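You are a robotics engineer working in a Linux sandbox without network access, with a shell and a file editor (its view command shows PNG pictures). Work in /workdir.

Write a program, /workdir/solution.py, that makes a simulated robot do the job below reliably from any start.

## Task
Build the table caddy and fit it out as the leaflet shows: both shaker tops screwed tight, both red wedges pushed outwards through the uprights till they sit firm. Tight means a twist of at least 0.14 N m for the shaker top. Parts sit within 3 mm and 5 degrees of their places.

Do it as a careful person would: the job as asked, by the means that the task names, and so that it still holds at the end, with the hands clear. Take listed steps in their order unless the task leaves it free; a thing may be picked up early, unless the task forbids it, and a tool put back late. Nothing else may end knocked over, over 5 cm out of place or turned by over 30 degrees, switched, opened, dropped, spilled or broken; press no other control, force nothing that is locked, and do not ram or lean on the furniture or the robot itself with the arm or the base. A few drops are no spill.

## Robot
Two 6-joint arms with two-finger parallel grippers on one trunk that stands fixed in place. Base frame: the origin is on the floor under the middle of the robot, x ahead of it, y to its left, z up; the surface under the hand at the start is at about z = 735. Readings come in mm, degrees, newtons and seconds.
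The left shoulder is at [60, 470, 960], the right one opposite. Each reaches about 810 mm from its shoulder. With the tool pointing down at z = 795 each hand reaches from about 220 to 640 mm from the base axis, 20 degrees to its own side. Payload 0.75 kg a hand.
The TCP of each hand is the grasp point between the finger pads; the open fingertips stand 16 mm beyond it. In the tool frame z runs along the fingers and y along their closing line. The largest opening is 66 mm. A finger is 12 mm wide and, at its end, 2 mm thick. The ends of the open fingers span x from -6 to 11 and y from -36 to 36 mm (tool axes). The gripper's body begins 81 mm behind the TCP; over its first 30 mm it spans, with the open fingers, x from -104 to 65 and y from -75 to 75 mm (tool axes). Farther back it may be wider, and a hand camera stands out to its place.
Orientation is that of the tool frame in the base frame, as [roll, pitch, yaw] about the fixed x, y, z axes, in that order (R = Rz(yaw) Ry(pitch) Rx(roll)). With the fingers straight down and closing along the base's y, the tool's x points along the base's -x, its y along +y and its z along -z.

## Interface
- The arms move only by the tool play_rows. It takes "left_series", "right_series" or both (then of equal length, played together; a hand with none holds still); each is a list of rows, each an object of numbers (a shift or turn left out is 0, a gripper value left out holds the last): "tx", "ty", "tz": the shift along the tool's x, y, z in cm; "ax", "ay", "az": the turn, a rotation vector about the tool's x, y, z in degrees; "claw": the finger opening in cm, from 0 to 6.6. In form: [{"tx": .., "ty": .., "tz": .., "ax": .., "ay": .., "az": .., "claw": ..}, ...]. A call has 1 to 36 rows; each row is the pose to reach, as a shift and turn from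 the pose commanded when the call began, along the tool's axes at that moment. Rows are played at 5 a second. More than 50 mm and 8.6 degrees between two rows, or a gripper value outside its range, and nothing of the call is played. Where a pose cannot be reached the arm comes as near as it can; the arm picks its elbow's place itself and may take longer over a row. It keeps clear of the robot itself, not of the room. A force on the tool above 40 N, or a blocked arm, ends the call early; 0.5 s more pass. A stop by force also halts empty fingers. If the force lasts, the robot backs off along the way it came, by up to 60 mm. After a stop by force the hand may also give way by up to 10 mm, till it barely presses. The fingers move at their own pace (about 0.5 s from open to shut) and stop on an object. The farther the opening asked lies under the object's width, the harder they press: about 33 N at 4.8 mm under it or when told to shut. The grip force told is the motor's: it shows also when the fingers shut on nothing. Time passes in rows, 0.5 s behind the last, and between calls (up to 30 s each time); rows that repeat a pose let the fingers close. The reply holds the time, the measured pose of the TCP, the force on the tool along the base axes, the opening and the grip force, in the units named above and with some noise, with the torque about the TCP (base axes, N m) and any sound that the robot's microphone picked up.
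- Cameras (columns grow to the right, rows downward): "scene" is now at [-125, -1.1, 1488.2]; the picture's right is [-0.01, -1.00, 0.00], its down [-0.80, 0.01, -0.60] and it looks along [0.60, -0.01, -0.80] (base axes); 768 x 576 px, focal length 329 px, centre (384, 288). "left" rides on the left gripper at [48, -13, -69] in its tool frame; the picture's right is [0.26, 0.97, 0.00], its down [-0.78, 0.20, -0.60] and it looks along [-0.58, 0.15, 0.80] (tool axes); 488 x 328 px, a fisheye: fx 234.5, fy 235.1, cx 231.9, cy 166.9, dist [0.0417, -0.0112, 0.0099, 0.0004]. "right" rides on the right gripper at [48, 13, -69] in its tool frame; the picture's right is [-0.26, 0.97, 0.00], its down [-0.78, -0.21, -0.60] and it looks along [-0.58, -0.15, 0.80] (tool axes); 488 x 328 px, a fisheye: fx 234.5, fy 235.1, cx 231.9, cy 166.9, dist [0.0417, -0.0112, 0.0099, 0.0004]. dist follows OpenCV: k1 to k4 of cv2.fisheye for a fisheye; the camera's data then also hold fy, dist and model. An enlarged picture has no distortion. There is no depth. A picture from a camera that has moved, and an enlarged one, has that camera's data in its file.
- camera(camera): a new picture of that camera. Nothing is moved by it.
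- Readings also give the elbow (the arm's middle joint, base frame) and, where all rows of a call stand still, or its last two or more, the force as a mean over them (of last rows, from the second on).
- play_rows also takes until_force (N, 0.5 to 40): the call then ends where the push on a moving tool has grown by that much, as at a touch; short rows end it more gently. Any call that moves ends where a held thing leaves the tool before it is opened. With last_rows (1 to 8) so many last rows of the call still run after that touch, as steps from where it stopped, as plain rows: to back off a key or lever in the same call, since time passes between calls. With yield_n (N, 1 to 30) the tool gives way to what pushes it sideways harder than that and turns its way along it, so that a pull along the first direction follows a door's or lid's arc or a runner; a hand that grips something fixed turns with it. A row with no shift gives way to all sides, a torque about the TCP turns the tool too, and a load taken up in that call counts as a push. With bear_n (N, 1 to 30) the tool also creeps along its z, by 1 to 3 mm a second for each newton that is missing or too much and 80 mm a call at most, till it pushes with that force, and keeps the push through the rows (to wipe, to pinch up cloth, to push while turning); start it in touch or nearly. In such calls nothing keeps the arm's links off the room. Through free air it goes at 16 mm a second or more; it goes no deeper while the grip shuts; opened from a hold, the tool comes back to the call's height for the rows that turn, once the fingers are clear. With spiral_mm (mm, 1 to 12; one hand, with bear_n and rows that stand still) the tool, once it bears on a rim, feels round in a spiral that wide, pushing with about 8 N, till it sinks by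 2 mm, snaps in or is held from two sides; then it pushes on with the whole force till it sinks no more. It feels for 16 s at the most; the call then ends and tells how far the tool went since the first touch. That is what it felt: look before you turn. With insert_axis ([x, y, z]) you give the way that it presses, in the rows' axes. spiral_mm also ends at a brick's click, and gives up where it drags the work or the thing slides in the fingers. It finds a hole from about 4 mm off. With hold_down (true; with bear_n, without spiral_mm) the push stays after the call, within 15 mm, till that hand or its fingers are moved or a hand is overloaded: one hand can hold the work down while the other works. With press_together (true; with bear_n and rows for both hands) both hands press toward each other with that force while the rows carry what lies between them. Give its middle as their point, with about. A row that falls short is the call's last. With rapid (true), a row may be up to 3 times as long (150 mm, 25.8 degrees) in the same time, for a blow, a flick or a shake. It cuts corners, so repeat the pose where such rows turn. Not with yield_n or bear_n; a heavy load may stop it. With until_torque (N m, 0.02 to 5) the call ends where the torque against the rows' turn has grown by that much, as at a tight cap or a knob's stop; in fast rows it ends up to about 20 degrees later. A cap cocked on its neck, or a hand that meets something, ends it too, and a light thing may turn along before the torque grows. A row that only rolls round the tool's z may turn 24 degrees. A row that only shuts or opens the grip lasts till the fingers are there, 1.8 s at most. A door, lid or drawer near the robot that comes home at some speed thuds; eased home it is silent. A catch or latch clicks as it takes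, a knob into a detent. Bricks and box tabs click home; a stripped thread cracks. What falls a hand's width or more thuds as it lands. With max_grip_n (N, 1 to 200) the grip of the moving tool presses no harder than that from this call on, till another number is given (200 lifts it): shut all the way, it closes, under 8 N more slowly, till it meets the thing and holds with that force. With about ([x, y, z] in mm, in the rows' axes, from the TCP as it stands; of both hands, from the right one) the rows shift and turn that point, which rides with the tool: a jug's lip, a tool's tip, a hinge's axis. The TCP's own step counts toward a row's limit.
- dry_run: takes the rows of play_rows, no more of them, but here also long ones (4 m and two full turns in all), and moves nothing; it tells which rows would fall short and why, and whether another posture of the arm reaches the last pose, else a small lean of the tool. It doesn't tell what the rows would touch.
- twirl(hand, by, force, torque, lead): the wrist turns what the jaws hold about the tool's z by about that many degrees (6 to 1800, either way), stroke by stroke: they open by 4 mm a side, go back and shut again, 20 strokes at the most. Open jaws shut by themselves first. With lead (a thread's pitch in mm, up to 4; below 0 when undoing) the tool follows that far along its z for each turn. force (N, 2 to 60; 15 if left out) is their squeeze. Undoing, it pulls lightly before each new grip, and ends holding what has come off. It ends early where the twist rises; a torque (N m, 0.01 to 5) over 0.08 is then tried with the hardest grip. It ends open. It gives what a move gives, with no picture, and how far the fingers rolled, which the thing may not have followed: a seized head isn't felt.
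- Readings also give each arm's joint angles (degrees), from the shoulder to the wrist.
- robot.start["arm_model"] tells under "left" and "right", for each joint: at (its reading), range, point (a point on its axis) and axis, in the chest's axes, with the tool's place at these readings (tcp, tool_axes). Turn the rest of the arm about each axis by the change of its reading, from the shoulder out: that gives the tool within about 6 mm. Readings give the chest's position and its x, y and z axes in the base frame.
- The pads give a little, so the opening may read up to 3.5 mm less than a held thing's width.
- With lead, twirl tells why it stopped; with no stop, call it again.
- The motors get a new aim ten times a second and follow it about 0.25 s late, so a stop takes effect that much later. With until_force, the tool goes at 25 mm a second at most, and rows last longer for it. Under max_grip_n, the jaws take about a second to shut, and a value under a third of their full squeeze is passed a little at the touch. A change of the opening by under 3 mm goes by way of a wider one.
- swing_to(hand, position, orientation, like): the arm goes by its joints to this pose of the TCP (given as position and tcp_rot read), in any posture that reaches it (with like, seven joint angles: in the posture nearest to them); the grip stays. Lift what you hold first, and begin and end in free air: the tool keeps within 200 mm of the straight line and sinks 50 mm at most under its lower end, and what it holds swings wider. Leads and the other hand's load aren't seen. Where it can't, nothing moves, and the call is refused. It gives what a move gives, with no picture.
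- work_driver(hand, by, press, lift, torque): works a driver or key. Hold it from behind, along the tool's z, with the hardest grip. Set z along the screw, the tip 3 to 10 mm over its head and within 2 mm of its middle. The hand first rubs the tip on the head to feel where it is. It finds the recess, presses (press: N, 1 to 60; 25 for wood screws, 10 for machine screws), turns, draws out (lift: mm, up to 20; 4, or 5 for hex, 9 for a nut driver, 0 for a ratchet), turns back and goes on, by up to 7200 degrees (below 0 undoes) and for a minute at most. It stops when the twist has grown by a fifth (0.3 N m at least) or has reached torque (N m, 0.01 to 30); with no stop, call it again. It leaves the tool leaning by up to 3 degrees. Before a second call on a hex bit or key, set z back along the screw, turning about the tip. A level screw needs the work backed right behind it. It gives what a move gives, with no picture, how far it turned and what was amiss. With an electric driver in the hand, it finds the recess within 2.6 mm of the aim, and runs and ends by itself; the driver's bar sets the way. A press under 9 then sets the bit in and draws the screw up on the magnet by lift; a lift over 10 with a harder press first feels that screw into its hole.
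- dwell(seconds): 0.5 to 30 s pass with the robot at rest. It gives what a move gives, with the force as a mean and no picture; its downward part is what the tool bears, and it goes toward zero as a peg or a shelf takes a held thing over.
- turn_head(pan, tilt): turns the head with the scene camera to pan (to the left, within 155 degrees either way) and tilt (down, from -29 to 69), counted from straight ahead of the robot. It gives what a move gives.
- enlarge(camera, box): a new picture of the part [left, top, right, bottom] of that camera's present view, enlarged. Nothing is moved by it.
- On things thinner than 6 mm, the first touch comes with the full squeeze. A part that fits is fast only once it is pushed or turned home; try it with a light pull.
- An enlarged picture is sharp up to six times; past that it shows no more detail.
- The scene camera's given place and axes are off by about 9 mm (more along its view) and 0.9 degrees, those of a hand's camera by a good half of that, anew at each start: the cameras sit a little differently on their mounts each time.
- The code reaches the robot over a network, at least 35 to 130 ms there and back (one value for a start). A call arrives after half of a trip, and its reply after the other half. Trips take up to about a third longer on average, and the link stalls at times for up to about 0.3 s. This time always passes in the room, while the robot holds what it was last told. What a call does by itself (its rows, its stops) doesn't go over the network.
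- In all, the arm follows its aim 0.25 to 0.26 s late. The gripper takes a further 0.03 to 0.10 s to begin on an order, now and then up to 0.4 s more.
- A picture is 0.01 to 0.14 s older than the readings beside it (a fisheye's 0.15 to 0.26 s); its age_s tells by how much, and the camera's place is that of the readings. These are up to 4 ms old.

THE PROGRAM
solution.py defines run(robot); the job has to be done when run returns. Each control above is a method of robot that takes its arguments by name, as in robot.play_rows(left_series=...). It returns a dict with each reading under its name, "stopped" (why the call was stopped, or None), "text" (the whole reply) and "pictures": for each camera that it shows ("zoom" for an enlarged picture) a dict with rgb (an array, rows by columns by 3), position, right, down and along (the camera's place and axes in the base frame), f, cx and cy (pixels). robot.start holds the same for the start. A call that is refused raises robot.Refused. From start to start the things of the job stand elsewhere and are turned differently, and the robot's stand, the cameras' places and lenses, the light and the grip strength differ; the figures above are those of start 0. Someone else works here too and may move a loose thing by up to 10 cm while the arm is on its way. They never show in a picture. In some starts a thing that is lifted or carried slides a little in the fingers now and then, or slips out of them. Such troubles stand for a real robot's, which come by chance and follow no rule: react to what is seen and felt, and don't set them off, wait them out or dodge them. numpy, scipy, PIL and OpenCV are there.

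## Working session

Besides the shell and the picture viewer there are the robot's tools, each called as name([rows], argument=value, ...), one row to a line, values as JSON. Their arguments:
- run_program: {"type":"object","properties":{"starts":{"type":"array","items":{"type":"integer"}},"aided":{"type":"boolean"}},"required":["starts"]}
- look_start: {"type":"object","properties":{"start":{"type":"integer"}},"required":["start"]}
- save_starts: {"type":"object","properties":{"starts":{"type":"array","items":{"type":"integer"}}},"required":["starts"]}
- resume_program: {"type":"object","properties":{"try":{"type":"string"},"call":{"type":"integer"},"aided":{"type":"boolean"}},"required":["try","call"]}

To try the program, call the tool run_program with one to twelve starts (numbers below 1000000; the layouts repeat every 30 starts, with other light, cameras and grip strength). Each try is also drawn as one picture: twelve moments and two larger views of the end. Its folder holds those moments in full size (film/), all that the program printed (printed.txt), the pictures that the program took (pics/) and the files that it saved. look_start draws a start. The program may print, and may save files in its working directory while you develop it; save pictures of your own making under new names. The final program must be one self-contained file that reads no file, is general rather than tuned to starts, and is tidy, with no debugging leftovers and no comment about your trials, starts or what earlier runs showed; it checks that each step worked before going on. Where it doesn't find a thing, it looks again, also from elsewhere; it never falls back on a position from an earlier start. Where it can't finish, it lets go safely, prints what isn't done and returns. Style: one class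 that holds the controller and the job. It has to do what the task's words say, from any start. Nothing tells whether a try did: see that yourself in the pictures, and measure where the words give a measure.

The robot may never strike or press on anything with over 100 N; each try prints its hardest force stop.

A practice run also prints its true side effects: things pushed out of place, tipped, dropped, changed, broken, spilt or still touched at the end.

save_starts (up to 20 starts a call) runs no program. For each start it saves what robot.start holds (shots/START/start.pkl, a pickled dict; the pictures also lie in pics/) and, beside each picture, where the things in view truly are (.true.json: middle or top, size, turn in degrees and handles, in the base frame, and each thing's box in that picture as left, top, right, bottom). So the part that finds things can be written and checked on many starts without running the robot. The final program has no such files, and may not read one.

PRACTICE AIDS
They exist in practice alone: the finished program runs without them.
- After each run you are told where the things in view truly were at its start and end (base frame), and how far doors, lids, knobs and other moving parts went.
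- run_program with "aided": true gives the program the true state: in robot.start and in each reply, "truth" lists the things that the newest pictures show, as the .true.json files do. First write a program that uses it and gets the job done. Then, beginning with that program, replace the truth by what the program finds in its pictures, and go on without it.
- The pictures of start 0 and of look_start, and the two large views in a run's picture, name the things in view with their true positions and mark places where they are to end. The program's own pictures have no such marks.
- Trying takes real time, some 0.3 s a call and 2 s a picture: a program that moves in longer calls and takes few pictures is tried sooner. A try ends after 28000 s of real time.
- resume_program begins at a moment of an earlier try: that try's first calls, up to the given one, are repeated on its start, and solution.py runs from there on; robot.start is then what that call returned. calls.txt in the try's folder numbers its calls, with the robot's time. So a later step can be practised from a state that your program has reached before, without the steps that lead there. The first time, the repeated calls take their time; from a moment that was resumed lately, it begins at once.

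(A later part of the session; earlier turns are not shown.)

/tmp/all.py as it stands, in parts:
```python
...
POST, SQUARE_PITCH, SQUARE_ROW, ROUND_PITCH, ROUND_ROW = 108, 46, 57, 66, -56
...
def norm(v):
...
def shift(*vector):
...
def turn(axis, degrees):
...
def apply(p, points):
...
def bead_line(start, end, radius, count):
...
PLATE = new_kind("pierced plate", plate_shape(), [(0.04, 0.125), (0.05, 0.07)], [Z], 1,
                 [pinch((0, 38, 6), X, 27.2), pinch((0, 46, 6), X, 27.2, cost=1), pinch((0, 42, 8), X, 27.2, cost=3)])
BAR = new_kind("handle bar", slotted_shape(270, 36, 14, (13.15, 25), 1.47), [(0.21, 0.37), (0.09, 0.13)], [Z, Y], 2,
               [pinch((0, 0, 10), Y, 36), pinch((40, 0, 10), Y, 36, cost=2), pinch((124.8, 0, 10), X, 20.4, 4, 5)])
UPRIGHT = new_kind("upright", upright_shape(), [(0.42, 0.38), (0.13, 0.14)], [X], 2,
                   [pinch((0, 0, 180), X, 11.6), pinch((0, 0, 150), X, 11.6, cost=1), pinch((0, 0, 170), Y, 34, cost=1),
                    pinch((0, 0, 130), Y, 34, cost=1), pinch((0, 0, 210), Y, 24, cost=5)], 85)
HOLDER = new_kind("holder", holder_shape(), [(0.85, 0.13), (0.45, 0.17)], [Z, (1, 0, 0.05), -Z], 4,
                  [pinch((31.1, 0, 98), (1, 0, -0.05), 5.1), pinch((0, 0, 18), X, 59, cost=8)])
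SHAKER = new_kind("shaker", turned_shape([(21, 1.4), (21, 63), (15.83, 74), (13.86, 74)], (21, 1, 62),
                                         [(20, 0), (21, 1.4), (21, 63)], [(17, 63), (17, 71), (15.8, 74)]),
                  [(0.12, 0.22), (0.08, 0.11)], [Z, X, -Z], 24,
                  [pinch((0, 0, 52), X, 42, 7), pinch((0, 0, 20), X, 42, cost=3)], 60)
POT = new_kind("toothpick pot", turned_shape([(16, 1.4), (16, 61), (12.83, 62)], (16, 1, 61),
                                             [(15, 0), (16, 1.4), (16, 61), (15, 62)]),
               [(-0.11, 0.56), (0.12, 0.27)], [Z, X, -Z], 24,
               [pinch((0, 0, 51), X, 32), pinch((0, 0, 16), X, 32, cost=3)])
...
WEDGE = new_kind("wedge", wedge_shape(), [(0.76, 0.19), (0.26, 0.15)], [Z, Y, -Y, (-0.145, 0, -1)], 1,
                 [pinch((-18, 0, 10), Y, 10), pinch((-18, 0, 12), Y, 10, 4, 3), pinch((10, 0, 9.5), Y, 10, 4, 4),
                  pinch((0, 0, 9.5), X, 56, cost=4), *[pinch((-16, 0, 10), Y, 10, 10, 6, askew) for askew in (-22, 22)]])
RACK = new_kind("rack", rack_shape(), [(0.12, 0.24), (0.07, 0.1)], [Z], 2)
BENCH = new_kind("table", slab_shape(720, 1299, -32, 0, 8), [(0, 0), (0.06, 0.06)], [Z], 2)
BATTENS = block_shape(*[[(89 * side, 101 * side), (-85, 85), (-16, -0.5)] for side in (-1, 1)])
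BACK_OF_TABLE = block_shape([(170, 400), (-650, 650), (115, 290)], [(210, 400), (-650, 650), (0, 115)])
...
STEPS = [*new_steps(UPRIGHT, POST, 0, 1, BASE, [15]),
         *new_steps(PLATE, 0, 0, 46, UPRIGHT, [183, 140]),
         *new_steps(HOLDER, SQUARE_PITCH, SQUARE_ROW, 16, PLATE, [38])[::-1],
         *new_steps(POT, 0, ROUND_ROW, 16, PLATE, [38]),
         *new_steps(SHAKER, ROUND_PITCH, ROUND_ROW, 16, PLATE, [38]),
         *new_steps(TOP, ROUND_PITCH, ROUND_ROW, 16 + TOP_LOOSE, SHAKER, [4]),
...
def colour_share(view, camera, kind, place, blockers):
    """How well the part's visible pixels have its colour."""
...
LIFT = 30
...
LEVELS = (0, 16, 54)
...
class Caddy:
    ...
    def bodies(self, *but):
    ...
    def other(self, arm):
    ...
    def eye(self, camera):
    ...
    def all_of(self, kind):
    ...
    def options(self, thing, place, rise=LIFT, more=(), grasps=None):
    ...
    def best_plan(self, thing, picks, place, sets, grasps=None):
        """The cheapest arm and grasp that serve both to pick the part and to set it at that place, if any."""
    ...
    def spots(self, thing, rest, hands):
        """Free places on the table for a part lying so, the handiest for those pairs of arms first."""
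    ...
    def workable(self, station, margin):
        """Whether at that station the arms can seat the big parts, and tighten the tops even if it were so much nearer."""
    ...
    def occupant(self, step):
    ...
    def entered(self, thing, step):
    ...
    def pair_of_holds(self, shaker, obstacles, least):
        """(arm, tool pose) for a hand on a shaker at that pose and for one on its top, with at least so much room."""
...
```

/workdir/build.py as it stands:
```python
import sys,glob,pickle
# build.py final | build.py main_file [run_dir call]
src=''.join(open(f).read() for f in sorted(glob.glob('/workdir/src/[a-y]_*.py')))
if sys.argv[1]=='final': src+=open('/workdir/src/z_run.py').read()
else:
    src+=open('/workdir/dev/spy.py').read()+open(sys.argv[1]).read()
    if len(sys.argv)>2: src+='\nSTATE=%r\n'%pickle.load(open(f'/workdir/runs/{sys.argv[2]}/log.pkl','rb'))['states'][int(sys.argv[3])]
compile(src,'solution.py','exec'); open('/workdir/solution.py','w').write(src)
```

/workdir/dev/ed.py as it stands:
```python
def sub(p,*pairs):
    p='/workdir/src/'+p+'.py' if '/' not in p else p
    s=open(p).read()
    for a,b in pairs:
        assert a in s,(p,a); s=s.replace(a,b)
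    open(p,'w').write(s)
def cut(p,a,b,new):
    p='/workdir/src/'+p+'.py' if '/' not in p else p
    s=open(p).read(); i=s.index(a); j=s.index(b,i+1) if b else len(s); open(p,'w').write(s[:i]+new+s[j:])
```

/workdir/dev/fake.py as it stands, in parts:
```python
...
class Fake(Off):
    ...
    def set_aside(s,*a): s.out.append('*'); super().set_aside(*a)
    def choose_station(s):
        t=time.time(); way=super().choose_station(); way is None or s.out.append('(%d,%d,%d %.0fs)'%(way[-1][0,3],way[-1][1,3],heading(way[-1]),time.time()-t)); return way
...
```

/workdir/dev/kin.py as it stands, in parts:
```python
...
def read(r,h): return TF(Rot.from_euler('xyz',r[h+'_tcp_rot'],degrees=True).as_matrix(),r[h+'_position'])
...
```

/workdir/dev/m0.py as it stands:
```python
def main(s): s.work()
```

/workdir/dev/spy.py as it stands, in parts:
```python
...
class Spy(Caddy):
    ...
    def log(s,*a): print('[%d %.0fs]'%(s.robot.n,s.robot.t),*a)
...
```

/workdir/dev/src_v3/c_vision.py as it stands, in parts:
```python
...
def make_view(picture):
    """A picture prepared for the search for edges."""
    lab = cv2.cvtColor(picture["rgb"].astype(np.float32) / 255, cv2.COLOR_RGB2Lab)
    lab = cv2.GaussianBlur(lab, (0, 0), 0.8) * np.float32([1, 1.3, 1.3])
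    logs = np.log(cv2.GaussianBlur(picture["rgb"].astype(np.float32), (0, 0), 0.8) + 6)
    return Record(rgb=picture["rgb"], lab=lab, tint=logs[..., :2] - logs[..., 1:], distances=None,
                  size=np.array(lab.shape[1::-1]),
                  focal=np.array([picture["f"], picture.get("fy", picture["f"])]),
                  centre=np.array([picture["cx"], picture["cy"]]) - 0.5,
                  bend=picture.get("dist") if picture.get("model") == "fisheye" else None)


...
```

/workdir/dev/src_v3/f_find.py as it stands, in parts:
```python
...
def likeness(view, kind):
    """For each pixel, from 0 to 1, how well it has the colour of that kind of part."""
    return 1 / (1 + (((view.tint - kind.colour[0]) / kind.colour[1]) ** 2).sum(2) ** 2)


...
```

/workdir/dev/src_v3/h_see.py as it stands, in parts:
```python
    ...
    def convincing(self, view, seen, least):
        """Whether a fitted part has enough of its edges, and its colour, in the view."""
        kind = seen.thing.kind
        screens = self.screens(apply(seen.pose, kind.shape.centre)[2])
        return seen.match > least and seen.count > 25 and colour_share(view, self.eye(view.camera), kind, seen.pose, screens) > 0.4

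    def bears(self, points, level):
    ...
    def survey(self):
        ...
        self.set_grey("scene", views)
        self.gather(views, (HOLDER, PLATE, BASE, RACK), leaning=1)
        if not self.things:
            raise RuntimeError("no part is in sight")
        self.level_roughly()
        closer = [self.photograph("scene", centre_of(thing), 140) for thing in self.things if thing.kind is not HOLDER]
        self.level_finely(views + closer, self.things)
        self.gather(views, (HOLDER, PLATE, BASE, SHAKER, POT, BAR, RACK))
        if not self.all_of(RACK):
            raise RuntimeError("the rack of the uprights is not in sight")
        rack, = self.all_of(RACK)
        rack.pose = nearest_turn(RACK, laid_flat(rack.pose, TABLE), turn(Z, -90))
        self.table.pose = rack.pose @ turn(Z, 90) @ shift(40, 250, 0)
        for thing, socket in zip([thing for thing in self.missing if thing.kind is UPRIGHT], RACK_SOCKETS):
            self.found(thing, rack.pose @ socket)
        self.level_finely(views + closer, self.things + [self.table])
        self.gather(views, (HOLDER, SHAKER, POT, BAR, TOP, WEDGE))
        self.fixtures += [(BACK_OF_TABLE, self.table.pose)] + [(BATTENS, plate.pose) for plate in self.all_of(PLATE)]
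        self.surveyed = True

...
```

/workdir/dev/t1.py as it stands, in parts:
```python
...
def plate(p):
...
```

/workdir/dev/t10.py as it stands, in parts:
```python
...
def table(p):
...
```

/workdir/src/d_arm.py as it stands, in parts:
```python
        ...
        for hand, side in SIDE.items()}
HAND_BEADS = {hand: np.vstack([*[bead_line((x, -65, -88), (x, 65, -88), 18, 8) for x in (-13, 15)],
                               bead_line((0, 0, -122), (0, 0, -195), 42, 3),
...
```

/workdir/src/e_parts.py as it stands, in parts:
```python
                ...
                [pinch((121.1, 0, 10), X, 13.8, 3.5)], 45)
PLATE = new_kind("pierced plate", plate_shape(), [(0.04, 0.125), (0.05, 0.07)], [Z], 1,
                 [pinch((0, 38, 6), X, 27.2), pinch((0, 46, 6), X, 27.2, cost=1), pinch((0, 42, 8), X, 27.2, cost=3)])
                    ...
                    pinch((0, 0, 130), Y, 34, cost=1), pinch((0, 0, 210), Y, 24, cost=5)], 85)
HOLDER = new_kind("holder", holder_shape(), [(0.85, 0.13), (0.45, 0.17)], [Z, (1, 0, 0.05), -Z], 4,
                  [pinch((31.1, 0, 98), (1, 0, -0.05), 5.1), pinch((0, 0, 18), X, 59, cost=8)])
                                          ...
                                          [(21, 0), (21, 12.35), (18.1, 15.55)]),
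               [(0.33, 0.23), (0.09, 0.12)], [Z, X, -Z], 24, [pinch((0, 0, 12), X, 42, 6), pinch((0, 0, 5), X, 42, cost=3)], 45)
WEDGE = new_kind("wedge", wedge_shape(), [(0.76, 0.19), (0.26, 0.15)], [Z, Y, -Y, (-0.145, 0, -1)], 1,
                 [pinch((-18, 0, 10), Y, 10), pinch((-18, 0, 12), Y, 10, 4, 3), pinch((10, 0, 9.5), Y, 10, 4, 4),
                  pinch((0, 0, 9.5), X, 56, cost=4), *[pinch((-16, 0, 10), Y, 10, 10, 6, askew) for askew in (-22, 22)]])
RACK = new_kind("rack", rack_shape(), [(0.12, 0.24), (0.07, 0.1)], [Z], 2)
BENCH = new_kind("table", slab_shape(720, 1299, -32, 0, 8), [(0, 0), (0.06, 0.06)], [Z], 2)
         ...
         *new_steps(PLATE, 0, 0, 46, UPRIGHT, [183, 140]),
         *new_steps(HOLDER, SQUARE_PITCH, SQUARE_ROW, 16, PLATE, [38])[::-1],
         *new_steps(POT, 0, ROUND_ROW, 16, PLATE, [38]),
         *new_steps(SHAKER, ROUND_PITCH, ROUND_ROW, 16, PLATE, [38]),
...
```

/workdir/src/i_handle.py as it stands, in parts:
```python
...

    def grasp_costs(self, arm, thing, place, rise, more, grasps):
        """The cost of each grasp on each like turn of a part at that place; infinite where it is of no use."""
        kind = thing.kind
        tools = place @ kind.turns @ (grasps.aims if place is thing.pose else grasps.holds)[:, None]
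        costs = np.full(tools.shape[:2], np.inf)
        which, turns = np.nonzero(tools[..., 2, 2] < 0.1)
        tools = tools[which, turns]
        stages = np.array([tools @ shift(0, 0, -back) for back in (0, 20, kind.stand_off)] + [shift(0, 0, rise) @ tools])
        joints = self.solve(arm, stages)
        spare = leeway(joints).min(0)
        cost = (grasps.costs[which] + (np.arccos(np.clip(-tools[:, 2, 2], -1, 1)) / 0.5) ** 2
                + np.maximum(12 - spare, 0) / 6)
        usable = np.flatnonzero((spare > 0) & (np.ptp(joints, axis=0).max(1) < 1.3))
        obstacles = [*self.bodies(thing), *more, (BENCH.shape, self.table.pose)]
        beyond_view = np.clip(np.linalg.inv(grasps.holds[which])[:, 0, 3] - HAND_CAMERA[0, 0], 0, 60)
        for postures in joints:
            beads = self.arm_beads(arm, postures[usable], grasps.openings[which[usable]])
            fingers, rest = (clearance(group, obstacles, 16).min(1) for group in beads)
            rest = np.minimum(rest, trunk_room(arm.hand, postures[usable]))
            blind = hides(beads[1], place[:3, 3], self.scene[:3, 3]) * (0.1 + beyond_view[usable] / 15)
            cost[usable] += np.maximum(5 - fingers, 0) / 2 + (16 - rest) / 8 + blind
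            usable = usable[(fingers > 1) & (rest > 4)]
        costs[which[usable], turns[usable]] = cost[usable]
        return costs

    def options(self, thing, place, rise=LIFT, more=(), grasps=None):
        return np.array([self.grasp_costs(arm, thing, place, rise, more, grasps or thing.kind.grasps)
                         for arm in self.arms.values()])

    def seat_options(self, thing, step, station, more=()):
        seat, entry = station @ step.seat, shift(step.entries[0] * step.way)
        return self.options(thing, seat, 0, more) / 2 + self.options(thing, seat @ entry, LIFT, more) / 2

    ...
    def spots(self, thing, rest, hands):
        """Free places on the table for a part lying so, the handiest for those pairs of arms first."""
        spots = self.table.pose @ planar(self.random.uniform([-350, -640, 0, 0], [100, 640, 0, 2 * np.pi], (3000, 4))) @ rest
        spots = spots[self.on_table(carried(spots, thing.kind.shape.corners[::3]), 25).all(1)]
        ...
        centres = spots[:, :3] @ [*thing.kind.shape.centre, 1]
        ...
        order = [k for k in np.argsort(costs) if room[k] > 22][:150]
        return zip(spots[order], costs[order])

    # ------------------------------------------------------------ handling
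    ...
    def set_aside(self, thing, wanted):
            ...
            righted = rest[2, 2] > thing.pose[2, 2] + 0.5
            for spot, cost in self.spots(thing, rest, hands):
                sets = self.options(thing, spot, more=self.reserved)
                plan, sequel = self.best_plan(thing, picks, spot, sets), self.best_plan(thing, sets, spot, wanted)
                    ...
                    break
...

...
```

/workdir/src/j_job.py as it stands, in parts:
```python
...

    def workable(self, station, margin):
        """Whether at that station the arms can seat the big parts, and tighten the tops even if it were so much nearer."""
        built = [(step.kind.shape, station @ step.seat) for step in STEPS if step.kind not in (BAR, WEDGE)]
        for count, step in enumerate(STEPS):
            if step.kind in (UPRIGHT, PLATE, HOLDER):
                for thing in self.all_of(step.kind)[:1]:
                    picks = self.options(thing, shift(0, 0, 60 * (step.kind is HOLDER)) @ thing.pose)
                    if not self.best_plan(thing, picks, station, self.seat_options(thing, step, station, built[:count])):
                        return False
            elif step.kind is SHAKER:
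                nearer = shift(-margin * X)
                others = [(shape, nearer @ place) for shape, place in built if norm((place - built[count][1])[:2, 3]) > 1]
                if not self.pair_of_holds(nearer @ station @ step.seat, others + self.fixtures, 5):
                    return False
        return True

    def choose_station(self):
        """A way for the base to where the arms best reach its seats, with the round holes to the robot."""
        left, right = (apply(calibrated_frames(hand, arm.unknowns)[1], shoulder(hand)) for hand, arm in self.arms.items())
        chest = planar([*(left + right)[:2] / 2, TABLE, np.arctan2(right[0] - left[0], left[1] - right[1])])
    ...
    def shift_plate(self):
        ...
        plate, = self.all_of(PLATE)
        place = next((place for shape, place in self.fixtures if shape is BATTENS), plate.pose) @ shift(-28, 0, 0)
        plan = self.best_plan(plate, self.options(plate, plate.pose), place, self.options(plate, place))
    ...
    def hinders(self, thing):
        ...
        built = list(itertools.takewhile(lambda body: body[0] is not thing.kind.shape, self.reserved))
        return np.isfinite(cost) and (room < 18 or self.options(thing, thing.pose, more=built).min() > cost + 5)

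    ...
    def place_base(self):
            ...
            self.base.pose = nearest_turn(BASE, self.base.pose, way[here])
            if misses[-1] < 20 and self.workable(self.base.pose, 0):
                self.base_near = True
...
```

```bash
cd /workdir && export OMP_NUM_THREADS=1 && cat > /tmp/e.py <<'E'
exec(open('dev/ed.py').read())
sub('c_vision',
("""    logs = np.log(cv2.GaussianBlur(picture["rgb"].astype(np.float32), (0, 0), 0.8) + 6)
""","""    smooth = cv2.GaussianBlur(picture["rgb"].astype(np.float32), (0, 0), 0.8)
    logs = np.log(smooth + 6)
"""),
("                  size=np.array(lab.shape[1::-1]),\n","                  glare=np.clip((smooth[..., :2] - 215) / 40, 0, 1) ** 2, size=np.array(lab.shape[1::-1]),\n"))
sub('f_find',
('''how well it has the colour of that kind of part."""
    return 1 / (1 + (((view.tint - kind.colour[0]) / kind.colour[1]) ** 2).sum(2) ** 2)
''','''how well it has the colour of that kind of part; glare bleaches a colour."""
    misses = np.clip(kind.colour[0], view.tint, view.tint + 0.11 * view.glare) - kind.colour[0]
    return 1 / (1 + ((misses / kind.colour[1]) ** 2).sum(2) ** 2)
'''))
sub('e_parts',("[(0.04, 0.125), (0.05, 0.07)]","[(0.04, 0.11), (0.05, 0.07)]"),("[(0.85, 0.13), (0.45, 0.17)]","[(0.8, 0.13), (0.4, 0.17)]"),
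("[(0.76, 0.19), (0.26, 0.15)]","[(0.74, 0.17), (0.26, 0.15)]"),("[(0.33, 0.23), (0.09, 0.12)]","[(0.32, 0.22), (0.09, 0.12)]"),("[(0.12, 0.24), (0.07, 0.1)]","[(0.1, 0.23), (0.07, 0.1)]"))
sub('h_see',
('''        """Whether a fitted part has enough of its edges, and its colour, in the view."""
        kind = seen.thing.kind
        screens = self.screens(apply(seen.pose, kind.shape.centre)[2])
        return seen.match > least and seen.count > 25 and colour_share(view, self.eye(view.camera), kind, seen.pose, screens) > 0.4
''','''        """Whether a fitted part has its edges and its colour in the view; the more edges, the less colour counts."""
        kind = seen.thing.kind
        screens = self.screens(apply(seen.pose, kind.shape.centre)[2])
        colour = colour_share(view, self.eye(view.camera), kind, seen.pose, screens)
        return seen.match > least and seen.count > 25 and colour > min(0.4, 90 / seen.count)
'''),
('''        if not self.all_of(RACK):
            raise RuntimeError("the rack of the uprights is not in sight")
        rack, = self.all_of(RACK)
''','''        if not (self.all_of(RACK) and self.all_of(PLATE)):
            raise RuntimeError("the plate or the rack of the uprights is not in sight")
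        (rack,), (plate,) = self.all_of(RACK), self.all_of(PLATE)
'''),
("[(BACK_OF_TABLE, self.table.pose)] + [(BATTENS, plate.pose) for plate in self.all_of(PLATE)]","[(BACK_OF_TABLE, self.table.pose), (BATTENS, plate.pose)]"))
sub('d_arm',
("[*[bead_line((x, -65, -88), (x, 65, -88), 18, 8) for x in (-13, 15)],",
 "[*[bead_line((x, -57, -86), (x, 57, -86), 18, 7) for x in (-11, 13)],\n                               list(itertools.product((-16, 18), (-67, 67), (-93, -78), [11])),"))
sub('i_handle',
("def grasp_costs(self, arm, thing, place, rise, more, grasps):","def grasp_costs(self, arm, thing, place, rise, obstacles, grasps):"),
("        obstacles = [*self.bodies(thing), *more, (BENCH.shape, self.table.pose)]\n",""),
("""    def options(self, thing, place, rise=LIFT, more=(), grasps=None):
        return np.array([self.grasp_costs(arm, thing, place, rise, more, grasps or thing.kind.grasps)
""","""    def options(self, thing, place, rise=LIFT, bodies=None, grasps=None):
        obstacles = [*(bodies or self.bodies(thing)), (BENCH.shape, self.table.pose)]
        return np.array([self.grasp_costs(arm, thing, place, rise, obstacles, grasps or thing.kind.grasps)
"""),
("def seat_options(self, thing, step, station, more=()):","def seat_options(self, thing, step, station, bodies=None):"),
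("self.options(thing, seat, 0, more) / 2 + self.options(thing, seat @ entry, LIFT, more) / 2","self.options(thing, seat, 0, bodies) / 2 + self.options(thing, seat @ entry, LIFT, bodies) / 2"),
("self.options(thing, spot, more=self.reserved)","self.options(thing, spot, bodies=self.bodies(thing) + self.reserved)"))
sub('j_job',("self.options(thing, thing.pose, more=built)","self.options(thing, thing.pose, bodies=self.bodies(thing) + built)"),
("next((place for shape, place in self.fixtures if shape is BATTENS), plate.pose) @ shift(-28, 0, 0)","next(place for shape, place in self.fixtures if shape is BATTENS) @ shift(-28, 0, 0)"))
cut('j_job','    def workable(','    def choose_station(','''    def workable(self, station, margin):
        """Whether the arms can seat the big parts at that station, and tighten the tops even so much nearer."""
        built = [(step.kind.shape, station @ step.seat) for step in STEPS if step.kind not in (BAR, WEDGE)]
        for count, step in enumerate(STEPS):
            if step.kind in (PLATE, HOLDER):
                thing = self.all_of(step.kind)[0]
                picks = self.options(thing, thing.pose, bodies=self.fixtures)
                if step.kind is HOLDER:  # it can be turned on the way, but not passed to the other arm
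                    picks = picks.min(1, keepdims=True)
                if np.isinf(picks.min(2) + self.seat_options(thing, step, station, self.fixtures + built[:count]).min(2)).all():
                    return False
            elif step.kind is SHAKER:
                nearer = shift(-margin * X)
                others = [(shape, nearer @ place) for shape, place in built if norm((place - built[count][1])[:2, 3]) > 1]
                if not self.pair_of_holds(nearer @ station @ step.seat, self.fixtures + others, 5):
                    return False
        return True

''')
E
python3 /tmp/e.py && python3 dev/tints.py 031_start3 031_start5 031_start20| sed 's/0\././g'; (python3 dev/fake.py "range(0,30,2)" > /tmp/f1.txt 2>&1 & python3 dev/fake.py "range(1,30,2)" > /tmp/f2.txt 2>&1; wait); cat /tmp/f1.txt /tmp/f2.txt | sed 's/Rpo.*Rto. //' | cut -c1-190
```

```text
             pla .04 .11     bas .22 .38     bar .21 .37     hol .80 .13     sha .12 .22     pot -.11 .56    top .32 .22     wed .74 .17     upr .42 .38     rac .10 .23    
031_20       -.01 .10 (.76)  .23 .37 (.92)  .21 .35 (.78)  .70 .12 (.62)  .11 .20 (.70) -.11 .52 (.86)  .30 .19 (.75)  .73 .15 (.73)  .40 .34 (.78)  .10 .22 (.78) [.05 .12]
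031_3        -.03 .08 (.63)  .16 .35 (.89)  .14 .33 (.74)  .78 .14 (.52)  .12 .22 (.69) -.10 .56 (.78)  .31 .23 (.77)  .71 .16 (.68)  .44 .43 (.70)  .08 .21 (.78) [.17 .22]
031_5        -.02 .07 (.73)  .22 .38 (.92)  .20 .36 (.76)  .74 .14 (.59)  .13 .23 (.61) -.07 .60 (.79)  .31 .22 (.72)  .74 .20 (.63)  .42 .40 (.73)  .10 .24 (.71) [.13 .23]
0 Lpl1 (413,-10,-90 1s) *Rba0 Rba1 Rup3 Rup2 Lpl4 Lho3 Lho0 Rba2 Rwe3 Rwe0 2953 24s
2 (395,-20,-89 3s) Lba0 Rup3 Rup1 Lpl4 Lho3 Lho0 *Rba1 Rba1 Rwe2 Rwe0 2909 17s
4 (395,-30,-90 1s) *Lho0 *Rba0 Lba2 Lba0 Lba0 Lba0 Lba0 Lba0 
   FAIL RuntimeError('the base could not be drawn near') ['place_base'] 475 5s
6 (395,-19,-90 3s) *Rba0 Lba1 Rup3 Rup1 Lpl3 Lho3 Lho0 Rba1 Rwe2 Rwe0 2978 16s
8 (395,-20,-90 3s) *Rto0 *Rba0 Rba1 Rup3 Rup1 Lpl3 Lho3 Lho0 Rba1 Rwe2 Rwe0 2920 19s
10 (395,-20,-90 3s) *Rwe0 *Rba0 Rba0 Rup3 Rup1 Lpl4 Lho3 Lho0 Rba1 Rwe2 Rwe1 2767 15s
12 (395,-20,-89 3s) *Lba0 Rba0 Rup3 Rup1 Lpl4 Lho3 Lho0 Lba2 Rwe2 Rwe0 2860 15s
14 (395,-20,-90 3s) *Rsh0 *Rwe0 *Lba0 *Rwe0 Lba0 Rup3 Rup1 Lpl4 Lho3 Lho0 Lba2 Rwe2 Rwe0 3156 18s
16 (395,-20,-90 3s) *Rba0 Lba1 Rup3 Rup1 Lpl4 Lho3 Lho0 Rba1 Rwe2 Rwe0 2916 16s
18 (404,20,-80 4s) *Rsh0 *Lba0 Lba0 Rup4 Rup2 Lpl3 Lho2 Lho1 Lba1 *Rwe0 Rwe4 Rwe4 3006 19s
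20 (413,-30,-90 1s) *Lho0 *Rba0 Rba0 Rba0 Rba0 Rba0 Rba0 Rba0 
   FAIL RuntimeError('the base could not be drawn near') ['place_base'] 432 4s
22 (395,-20,-90 3s) *Rba0 *Rto4 Rba0 Rup3 Rup1 Lpl4 Lho3 Lho0 Rba1 Rwe2 Rwe4 2930 18s
24 Lpl0 (395,-40,-100 1s) *Lho0 *Rba0 Rba0 Rba0 Rba0 Rba0 Rba0 Rba0 
   FAIL RuntimeError('the base could not be drawn near') ['place_base'] 498 13s
26 (395,-20,-90 3s) *Rto0 *Lba0 Rba0 Rup3 Rup1 Lpl3 Lho3 Lho0 Lba2 Rwe2 Rwe0 3046 18s
28 (395,-20,-90 3s) *Rba0 Lba0 Rup3 Rup1 Lpl3 Lho3 Lho0 Rba1 Rwe2 Rwe1 2853 15s
1 (395,40,-80 3s) *Rto2 *Lba0 *Rwe2 Lba0 Rup5 Rup3 Lpl2 Lho1 Lho1 Lba1 Rwe4 Rwe1 3223 22s
3 Lpl0 (395,-40,-99 1s) *Lho0 *Rba0 Rba0 Rba0 Rba0 Rba0 Rba0 Rba0 
   FAIL RuntimeError('the base could not be drawn near') ['place_base'] 500 14s
5 Lpl1 (413,-10,-90 1s) *Rba0 Lba2 Rup3 Rup2 Lpl3 Lho3 Lho0 Rba2 Rwe3 Rwe0 2945 21s
7 (404,20,-80 4s) *Lba0 Lba0 Rup4 Rup2 Lpl3 Lho2 Lho1 Lba1 Rwe4 *Rwe3 Rwe1 3123 18s
9 (395,-20,-90 1s) *Rba0 Lba2 Rup3 Rup1 Lpl4 Lho3 Lho0 Rba1 Rwe2 Rwe2 2790 13s
11 (413,20,-90 1s) *Lho0 *Lba0 Lba2 Rup4 Rup2 Lpl2 Lho2 ! Lho0 Lba2 Rwe4 Rwe1 3070 16s
13 (395,-20,-90 1s) *Lba0 Rba0 Rup3 Rup1 Lpl4 Lho3 Lho0 Lba2 Rwe2 Rwe0 2875 15s
15 (395,-20,-90 3s) *Lba0 Rba1 Rup3 Rup1 Lpl4 Lho3 Lho0 Lba2 Rwe2 Rwe0 2837 17s
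17 Lpl1 (413,-10,-90 1s) *Rba0 Rba0 Rup3 Rup2 Lpl4 Lho3 Lho0 Rba2 Rwe3 Rwe1 2775 24s
19 (404,20,-80 4s) *Lba0 Lba0 Rup4 Rup2 Lpl3 Lho2 Lho1 Lba1 Rwe4 Rwe1 2868 18s
21 Lpl1 (413,-10,-90 1s) *Lho0 *Rba0 Rba1 Rup3 Rup2 Lpl3 Lho3 Lho0 Rba2 Rwe3 Rwe0 3033 19s
23 (395,-30,-90 1s) *Lba0 Rba0 Rup3 Rup1 Lpl4 Lho3 *Lho0 Rho3 Lba2 Rwe2 Rwe4 3138 14s
25 (395,-20,-90 3s) *Rto0 *Lba0 Lba0 Rup3 Rup1 Lpl4 Lho3 Lho0 Lba2 Rwe2 Rwe0 2960 18s
27 (404,20,-80 4s) *Lba0 *Rwe2 Lba0 Rup4 Rup2 Lpl3 Lho2 Lho1 Lba1 Rwe4 Rwe1 2976 18s
29 (395,-19,-90 3s) *Lba0 Rba3 Rba0 Rup3 Rup1 Lpl4 Lho3 Lho0 Lba2 Rwe2 Rwe0 2891 17s
```

```bash
cd /workdir && export OMP_NUM_THREADS=1 && cat > /tmp/e.py <<'E'
exec(open('dev/ed.py').read())
sub('e_parts',("PLATE, [38])[::-1],","PLATE, [38]),"))
cut('j_job','    def workable(','    def choose_station(','''    def workable(self, station, margin):
        """Whether the arms can bring the plate to a base that stands there, and tighten the tops even so much nearer."""
        (plate,), nearer = self.all_of(PLATE), shift(-margin * X) @ station
        picks = self.options(plate, plate.pose, bodies=self.fixtures)
        if not self.best_plan(plate, picks, station, self.seat_options(plate, STEPS[2], station, self.fixtures)):
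            return False
        for step in [step for step in STEPS if step.kind is SHAKER]:
            others = [(other.kind.shape, nearer @ other.seat) for other in STEPS
                      if other.kind not in (BAR, WEDGE) and norm(other.seat[:2, 3] - step.seat[:2, 3]) > 1]
            if not self.pair_of_holds(nearer @ step.seat, others + self.fixtures, 5):
                return False
        return True

''')
sub('i_handle',
('''        return zip(spots[order], costs[order])
''','''        return list(zip(spots[order], costs[order]))

    def shelves(self, thing):
        """Places on the built-in plate, over the pot's hole, where one arm can leave a holder for the other."""
        if thing.kind is not HOLDER or not self.occupant(STEPS[2]) or any(pot.step for pot in self.all_of(POT)):
            return []
        return [(self.base.pose @ shift(0, ROUND_ROW, LEVELS[2]) @ turn(Z, angle), 6) for angle in range(0, 90, 15)]
'''),
("for spot, cost in self.spots(thing, rest, hands):","for spot, cost in self.shelves(thing) + self.spots(thing, rest, hands):"))
E
python3 /tmp/e.py; (python3 dev/fake.py "range(0,30,2)" > /tmp/f1.txt 2>&1 & python3 dev/fake.py "range(1,30,2)" > /tmp/f2.txt 2>&1; wait); cat /tmp/f1.txt /tmp/f2.txt | sed 's/Rpo.*Rto. //' | cut -c1-190
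```

```text
0 (413,-30,-90 1s) *Rba0 Rba1 Rup3 Rup2 *
   FAIL RuntimeError('there is no place to set the pierced plate down') ['install', 'choose', 'set_aside', 'set_aside'] 360 5s
2 (395,-30,-89 2s) Lba0 Rup3 Rup1 Lpl4 Lho3 Lho3 *Rba1 Rba1 Rwe2 Rwe0 2900 14s
4 (395,-30,-90 1s) *Lho0 *Rba0 Lba2 Rup3 Rup1 Lpl4 Lho3 Lho3 Rba1 Rwe2 Rwe0 3058 15s
6 (395,-29,-90 2s) *Rba0 Lba1 Rup3 Rup1 Lpl4 Lho3 Lho3 Rba1 Rwe2 Rwe0 2955 14s
8 (395,-30,-90 2s) *Rto0 *Rba0 Rba1 Rup3 Rup1 Lpl4 Lho3 Lho3 Rba1 Rwe2 Rwe1 2949 17s
10 (395,-30,-90 2s) *Rwe0 *Rba0 Rba0 Rup3 Rup1 Lpl4 Lho3 Lho3 Rba1 Rwe2 Rwe1 2812 14s
12 (395,-30,-89 2s) *Lba0 Rba0 Rup3 Rup1 Lpl4 Lho3 Lho3 Lba2 Rwe2 Rwe0 2857 13s
14 (395,-30,-90 2s) *Rsh0 *Rwe0 *Lba0 *Rwe0 Lba0 Rup3 Rup1 Lpl4 Lho3 Lho3 Lba2 Rwe2 Rwe0 3198 16s
16 (395,-30,-90 2s) *Rba0 Lba1 Rup3 Rup1 Lpl4 Lho3 Lho3 Rba1 Rwe2 Rwe0 2962 15s
18 (404,20,-80 3s) *Rsh0 *Lba0 Lba0 Rup4 Rup2 Lpl3 Lho1 Lho2 Lba1 *Rwe0 Rwe4 Rwe4 2999 17s
20 (413,-30,-90 1s) *Lho0 *Rba0 Rba0 Rup3 Rup2 Lpl4 Lho3 Lho3 Rba1 Rwe3 Rwe0 2970 13s
22 (395,-30,-90 2s) *Rba0 *Rto4 Rba0 Rup3 Rup1 Lpl4 Lho3 Lho3 Rba1 Rwe2 Rwe4 3003 17s
24 Lpl0 (395,-40,-100 1s) *Lho0 *Rba0 Rba0 Rup3 Rup1 Lpl4 Lho3 Lho3 Rba1 Rwe2 Rwe0 3034 22s
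26 (395,-30,-90 2s) *Rto0 *Lba0 Rba0 Rup3 Rup1 Lpl4 Lho3 Lho3 Lba2 Rwe2 Rwe0 3037 17s
28 (395,-29,-90 2s) *Lba2 Rwe2 Rwe2 3059 16s
1 (395,40,-80 2s) *Rto2 *Lba0 *Rwe2 Lba0 Rup5 Rup3 Lpl2 Lho1 Lho1 Lba1 Rwe4 Rwe1 3221 18s
3 Lpl0 (395,-40,-99 1s) *Lho0 *Rba0 Rba0 Rup3 Rup1 Lpl4 Lho3 Lho3 Rba1 Rwe2 Rwe0 2975 24s
5 (413,-30,-90 1s) *Rsh0 *Rba0 Lba2 Rup3 Rup2 *
   FAIL RuntimeError('there is no place to set the pierced plate down') ['install', 'choose', 'set_aside', 'set_aside'] 468 6s
7 (404,20,-80 2s) *Lba0 Lba0 Rup4 Rup2 Lpl3 Lho1 Lho2 Lba1 Rwe4 *Rwe3 Rwe1 3079 15s
9 (395,-30,-90 1s) *Rba0 Lba2 Rup3 Rup1 Lpl4 Lho3 Lho3 Rba1 Rwe2 Rwe2 2802 14s
11 (413,20,-90 1s) *Lho0 *Lba0 Lba2 Rup4 Rup2 Lpl2 Lho0 ! Lho2 Lba2 Rwe4 Rwe1 3092 16s
13 (395,-30,-90 1s) *Lba0 Rba0 Rup3 Rup1 Lpl4 Lho3 Lho3 Lba2 Rwe2 Rwe0 2904 15s
15 (395,-30,-90 2s) *Lba0 Rba1 Rup3 Rup1 Lpl4 Lho3 Lho3 Lba2 Rwe2 Rwe0 2871 16s
17 (413,-30,-90 1s) *Rba0 Rba0 Rup3 Rup2 *
   FAIL RuntimeError('there is no place to set the pierced plate down') ['install', 'choose', 'set_aside', 'set_aside'] 368 5s
19 (404,20,-80 3s) *Lba0 Lba0 Rup4 Rup2 Lpl3 Lho1 Lho2 Lba1 Rwe4 Rwe1 2873 17s
21 (413,-30,-90 1s) *Lho0 *Lba2 Rba1 Rup3 Rup2 Lpl4 Lho3 Lho3 Lba3 Rwe3 Rwe0 3027 12s
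23 (395,-30,-90 1s) *Lba0 Rba0 Rup3 Rup1 Lpl4 Lho3 Lho3 Lba2 Rwe2 Rwe4 3027 13s
25 (395,-30,-90 2s) *Rto0 *Lba0 Lba0 Rup3 Rup1 Lpl4 Lho3 Lho3 Lba2 Rwe2 Rwe0 2976 17s
27 (404,20,-80 3s) *Lba0 *Rwe2 Lba0 Rup4 Rup2 Lpl3 Lho1 Lho2 Lba1 Rwe4 Rwe1 2994 17s
29 (395,-29,-90 2s) *Lba0 Lba2 Rup3 Rup1 Lpl4 Lho3 Lho3 Lba2 Rwe2 Rwe0 2838 16s
```

```bash
cd /workdir && export OMP_NUM_THREADS=1 && cat > /tmp/e.py <<'E'
exec(open('dev/ed.py').read())
cut('j_job','    def workable(','    def choose_station(','''    def workable(self, station, margin):
        """Whether the arms can bring the plate and tighten the tops on a base that is so near that station."""
        (plate,), nearer, farther = self.all_of(PLATE), shift(-margin * X) @ station, shift(-margin * Y) @ station
        uprights = [(UPRIGHT.shape, farther @ step.seat) for step in STEPS[:2]]
        if not self.best_plan(plate, self.options(plate, plate.pose, bodies=self.fixtures), farther,
                              self.seat_options(plate, STEPS[2], farther, self.fixtures + uprights)):
            return False
        for step in [step for step in STEPS if step.kind is SHAKER]:
            others = [(other.kind.shape, nearer @ other.seat) for other in STEPS
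                      if other.kind not in (BAR, WEDGE) and norm(other.seat[:2, 3] - step.seat[:2, 3]) > 1]
            if not self.pair_of_holds(nearer @ step.seat, self.fixtures + others, 5):
                return False
        return True

''')
sub('j_job',("self.workable(self.base.pose, 0)","self.workable(self.base.pose, 2)"))
E
python3 /tmp/e.py; (python3 dev/fake.py "range(0,30,2)" > /tmp/f1.txt 2>&1 & python3 dev/fake.py "range(1,30,2)" > /tmp/f2.txt 2>&1; wait); cat /tmp/f1.txt /tmp/f2.txt | sed 's/Rpo.*Rto. //; s/ \*[LR]\(ba\|we\|to\|sh\).//g' | cut -c1-120
```

```text
0 (413,-20,-90 1s) Rba1 Rup3 Rup2 Lpl4 Lho3 Lho3 Rba2 Rwe3 Rwe0 2885 14s
2 (395,-30,-89 2s) Lba0 Rup3 Rup1 Lpl4 Lho3 Lho3 Rba1 Rwe2 Rwe0 2900 14s
4 (395,-30,-90 1s) *Lho0 Lba2 Rup3 Rup1 Lpl4 Lho3 Lho3 Rba1 Rwe2 Rwe0 3058 15s
6 (395,-29,-90 2s) Lba1 Rup3 Rup1 Lpl4 Lho3 Lho3 Rba1 Rwe2 Rwe0 2955 14s
8 (395,-30,-90 2s) Rba1 Rup3 Rup1 Lpl4 Lho3 Lho3 Rba1 Rwe2 Rwe1 2949 17s
10 (395,-30,-90 2s) Rba0 Rup3 Rup1 Lpl4 Lho3 Lho3 Rba1 Rwe2 Rwe1 2812 13s
12 (395,-30,-89 2s) Rba0 Rup3 Rup1 Lpl4 Lho3 Lho3 Lba2 Rwe2 Rwe0 2857 12s
14 (395,-30,-90 2s) Lba0 Rup3 Rup1 Lpl4 Lho3 Lho3 Lba2 Rwe2 Rwe0 3198 16s
16 (395,-30,-90 2s) Lba1 Rup3 Rup1 Lpl4 Lho3 Lho3 Rba1 Rwe2 Rwe0 2962 14s
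18 (404,20,-80 2s) Lba0 Rup4 Rup2 Lpl3 Lho1 Lho2 Lba1 Rwe4 Rwe4 2999 17s
20 (413,-20,-90 1s) *Lho0 Rba0 Rup3 Rup2 Lpl4 Lho3 Lho3 Rba2 Rwe3 Rwe0 2972 13s
22 (395,-30,-90 2s) Rba0 Rup3 Rup1 Lpl4 Lho3 Lho3 Rba1 Rwe2 Rwe4 3003 16s
24 Lpl0 (395,-40,-100 1s) *Lho0 Rba0 Rup3 Rup1 Lpl4 Lho3 Lho3 Rba1 Rwe2 Rwe0 3034 21s
26 (395,-30,-90 2s) Rba0 Rup3 Rup1 Lpl4 Lho3 Lho3 Lba2 Rwe2 Rwe0 3037 16s
28 (395,-29,-90 2s) Rwe2 Rwe2 3059 15s
1 (395,40,-80 2s) Lba0 Rup5 Rup3 Lpl2 Lho1 Lho1 Lba1 Rwe4 Rwe1 3221 18s
3 Lpl0 (395,-40,-99 1s) *Lho0 Rba0 Rup3 Rup1 Lpl4 Lho3 Lho3 Rba1 Rwe2 Rwe0 2975 24s
5 (413,-20,-90 1s) Lba2 Rup3 Rup2 Lpl4 Lho3 Lho3 Rba2 Rwe3 Rwe0 2911 14s
7 (404,20,-80 2s) Lba0 Rup4 Rup2 Lpl3 Lho1 Lho2 Lba1 Rwe4 Rwe1 3079 15s
9 (395,-30,-90 1s) Lba2 Rup3 Rup1 Lpl4 Lho3 Lho3 Rba1 Rwe2 Rwe2 2802 13s
11 (413,20,-90 1s) *Lho0 Lba2 Rup4 Rup2 Lpl2 Lho0 ! Lho2 Lba2 Rwe4 Rwe1 3092 16s
13 (395,-30,-90 1s) Rba0 Rup3 Rup1 Lpl4 Lho3 Lho3 Lba2 Rwe2 Rwe0 2904 14s
15 (395,-30,-90 2s) Rba1 Rup3 Rup1 Lpl4 Lho3 Lho3 Lba2 Rwe2 Rwe0 2871 16s
17 (413,-20,-90 1s) Rba0 Rup3 Rup2 Lpl4 Lho3 Lho3 Rba2 Rwe3 Rwe0 2688 14s
19 (404,20,-80 2s) Lba0 Rup4 Rup2 Lpl3 Lho1 Lho2 Lba1 Rwe4 Rwe1 2873 16s
21 (413,-20,-90 1s) *Lho0 Rba1 Rup3 Rup2 Lpl4 Lho3 Lho3 Lba2 Rwe3 Rwe0 3022 12s
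23 (395,-30,-90 1s) Rba0 Rup3 Rup1 Lpl4 Lho3 Lho3 Lba2 Rwe2 Rwe4 3027 11s
25 (395,-30,-90 2s) Lba0 Rup3 Rup1 Lpl4 Lho3 Lho3 Lba2 Rwe2 Rwe0 2976 16s
27 (404,20,-80 2s) Lba0 Rup4 Rup2 Lpl3 Lho1 Lho2 Lba1 Rwe4 Rwe1 2994 15s
29 (395,-29,-90 2s) Lba2 Rup3 Rup1 Lpl4 Lho3 Lho3 Lba2 Rwe2 Rwe0 2838 14s
```

```bash
cd /workdir
python3 build.py dev/m0.py && echo built
```

```text
built
```

run_program(starts=[2,3,4,5,7,8,20,6,10,12,13,17], aided=true)

```text
start 2: the program ran to its end; ended at 596 s after 433 calls; force stops 0; side effects: none; picture: runs/032_start2/film.png
truly, at the start (base frame, mm): caddy base middle [457.0, -4.0, 743.0], turned -11.0 degrees; pierced plate middle [465.0, 300.0, 755.0], turned -90.0 degrees; handle bar middle [229.0, -36.0, 742.0], turned 93.0 degrees; dark upright middle [520.0, -210.0, 852.0], turned -90.0 degrees; red wedge middle [348.0, -434.0, 743.0], turned -71.0 degrees; lacquered holder middle [290.0, 257.0, 794.0], turned -178.0 degrees; spice shaker middle [616.0, -321.0, 772.0], turned 138.0 degrees; dark upright middle [520.0, -290.0, 852.0], turned -90.0 degrees; red wedge middle [539.0, -380.0, 743.0], turned 153.0 degrees; lacquered holder middle [300.0, 454.0, 794.0], turned 170.0 degrees; spice shaker middle [346.0, -327.0, 772.0], turned -36.0 degrees; toothpick pot middle [329.0, -236.0, 766.0], turned 45.0 degrees; shaker top middle [259.0, -461.0, 743.0], turned 41.0 degrees; shaker top middle [498.0, -441.0, 743.0], turned 27.0 degrees
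truly, at the end (base frame, mm): caddy base middle [393.0, -18.0, 743.0], turned -89.0 degrees; pierced plate middle [394.0, -18.0, 785.0], turned -89.0 degrees; handle bar middle [229.0, -36.0, 742.0], turned 93.0 degrees; dark upright middle [396.0, -126.0, 850.0], turned 91.0 degrees; red wedge middle [348.0, -434.0, 743.0], turned -71.0 degrees; lacquered holder middle [453.0, -64.0, 810.0], turned 1.0 degrees; spice shaker middle [616.0, -321.0, 772.0], turned 138.0 degrees; dark upright middle [391.0, 90.0, 850.0], turned -89.0 degrees; red wedge middle [539.0, -380.0, 743.0], turned 153.0 degrees; lacquered holder middle [449.0, 30.0, 810.0], turned -88.0 degrees; spice shaker middle [346.0, -327.0, 772.0], turned -36.0 degrees; toothpick pot middle [337.0, -18.0, 782.0], turned 9.0 degrees; shaker top middle [259.0, -461.0, 743.0], turned 41.0 degrees; shaker top middle [498.0, -441.0, 743.0], turned 27.0 degrees
                                                                                                                                                                                                                                                                                                                                                                                                                                                                                                                                                                                                                                                                                                                                                                                                                                                                                                                                                                                                                                                                                                                                                                                                                                                                                                                                                                                                                                                                                                                      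                                                                                                                                                                                                                                                                                                                                                                                                                                                                                                  
EVENTS 348 the shaker is not where it was ['pick', 'take_hold', 'reach'] ; 363 the shaker is not where it was ['pick', 'take_hold', 'reach'] ; 378 the shaker is not where it was ['pick', 'take_hold', 'reach'] ; 393 the shaker is not where it was ['pick', 'take_hold', 'reach'] ; 408 the shaker is not where it was ['pick', 'take_hold', 'reach'] ; 423 the shaker is not where it was ['pick', 'take_hold', 'reach']
END left shaker up0.1 up1.1 pl1.0 ho1.0 ho2.4 po1.0 sh374.5 sh242.7 to520.0 to392.6 ba248.6/2 we-465.0(525.1)/62 we+264.0(359.4)/118 wall 775

start 3: the program ran to its end; ended at 1557 s after 1005 calls; force stops 0; side effects: none; picture: runs/032_start3/film.png
truly, at the start (base frame, mm): caddy base middle [526.0, -109.0, 743.0], turned 13.0 degrees; pierced plate middle [515.0, 200.0, 755.0], turned -90.0 degrees; handle bar middle [337.0, -96.0, 742.0], turned -89.0 degrees; dark upright middle [570.0, -310.0, 852.0], turned -90.0 degrees; red wedge middle [324.0, -332.0, 743.0], turned 42.0 degrees; lacquered holder middle [323.0, 126.0, 794.0], turned -86.0 degrees; spice shaker middle [647.0, -301.0, 772.0], turned -87.0 degrees; dark upright middle [570.0, -390.0, 852.0], turned -90.0 degrees; red wedge middle [470.0, -370.0, 743.0], turned 145.0 degrees;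 lacquered holder middle [325.0, 271.0, 794.0], turned -87.0 degrees; spice shaker middle [403.0, -482.0, 772.0], turned -21.0 degrees; toothpick pot middle [484.0, -282.0, 766.0], turned -150.0 degrees; shaker top middle [402.0, -310.0, 743.0], turned 177.0 degrees; shaker top middle [487.0, -558.0, 743.0], turned 119.0 degrees
truly, at the end (base frame, mm): caddy base middle [400.0, -46.0, 743.0], turned 81.0 degrees; pierced plate middle [400.0, -45.0, 785.0], turned -99.0 degrees; handle bar middle [400.0, -46.0, 928.0], turned -99.0 degrees; dark upright middle [383.0, -152.0, 850.0], turned 81.0 degrees; red wedge middle [384.0, -148.0, 943.0], turned -99.0 degrees; lacquered holder middle [464.0, -9.0, 810.0], turned 171.0 degrees; spice shaker middle [335.0, -101.0, 788.0], turned -75.0 degrees; dark upright middle [417.0, 61.0, 850.0], turned -99.0 degrees; red wedge middle [417.0, 55.0, 943.0], turned 79.0 degrees; lacquered holder middle [450.0, -100.0, 810.0], turned 171.0 degrees; spice shaker middle [356.0, 29.0, 788.0], turned -154.0 degrees; toothpick pot middle [345.0, -36.0, 782.0], turned -176.0 degrees; shaker top middle [356.0, 29.0, 823.0], turned 8.0 degrees; shaker top middle [335.0, -101.0, 823.0], turned -127.0 degrees
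                                                                                                                                                                                                                                                                                                                                                                                                                                                                                                                                                                                                                                                                                                                                                                                                                                                                                                                                                                                                                                                                                                                                                                                                                                                                                                                                                                                                                                                                                                                                                                                                                                                                                                                                                                                                                                                                                                                                                                                                                                                                                                                                                                                                                                                                                                                                                                                                                                                                              
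EVENTS 
END ok up0.3 up0.7 pl1.0 ho0.7 ho1.0 po1.3 sh1.4 sh1.6 to1.5 to1.6 ba0.0 we+1.9(2.2)/2 we+2.7(2.8) wall 1656

start 4: the program ran to its end; ended at 1473 s after 935 calls; force stops 0; side effects: none; picture: runs/032_start4/film.png
truly, at the start (base frame, mm): caddy base middle [533.0, -81.0, 743.0], turned 84.0 degrees; pierced plate middle [515.0, 250.0, 755.0], turned -90.0 degrees; handle bar middle [349.0, -80.0, 742.0], turned -83.0 degrees; dark upright middle [570.0, -260.0, 852.0], turned -90.0 degrees; red wedge middle [510.0, -290.0, 743.0], turned -105.0 degrees; lacquered holder middle [324.0, 115.0, 794.0], turned 89.0 degrees; spice shaker middle [406.0, -325.0, 772.0], turned -173.0 degrees; dark upright middle [570.0, -340.0, 852.0], turned -90.0 degrees; red wedge middle [474.0, -467.0, 743.0], turned -64.0 degrees; lacquered holder middle [343.0, 282.0, 794.0], turned 60.0 degrees; spice shaker middle [486.0, -382.0, 772.0], turned -29.0 degrees; toothpick pot middle [339.0, -299.0, 766.0], turned 14.0 degrees; shaker top middle [327.0, -386.0, 743.0], turned -41.0 degrees; shaker top middle [630.0, -469.0, 743.0], turned -104.0 degrees
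truly, at the end (base frame, mm): caddy base middle [397.0, -23.0, 743.0], turned 91.0 degrees; pierced plate middle [398.0, -22.0, 785.0], turned -89.0 degrees; handle bar middle [398.0, -23.0, 928.0], turned 91.0 degrees; dark upright middle [399.0, -130.0, 850.0], turned -89.0 degrees; red wedge middle [400.0, -125.0, 943.0], turned -89.0 degrees; lacquered holder middle [454.0, 25.0, 810.0], turned 90.0 degrees; spice shaker middle [344.0, -88.0, 788.0], turned -126.0 degrees; dark upright middle [396.0, 86.0, 850.0], turned -89.0 degrees; red wedge middle [396.0, 80.0, 943.0], turned 90.0 degrees; lacquered holder middle [456.0, -67.0, 810.0], turned -90.0 degrees; spice shaker middle [340.0, 44.0, 788.0], turned -58.0 degrees; toothpick pot middle [341.0, -22.0, 782.0], turned 59.0 degrees; shaker top middle [340.0, 44.0, 823.0], turned 81.0 degrees; shaker top middle [344.0, -88.0, 823.0], turned -49.0 degrees
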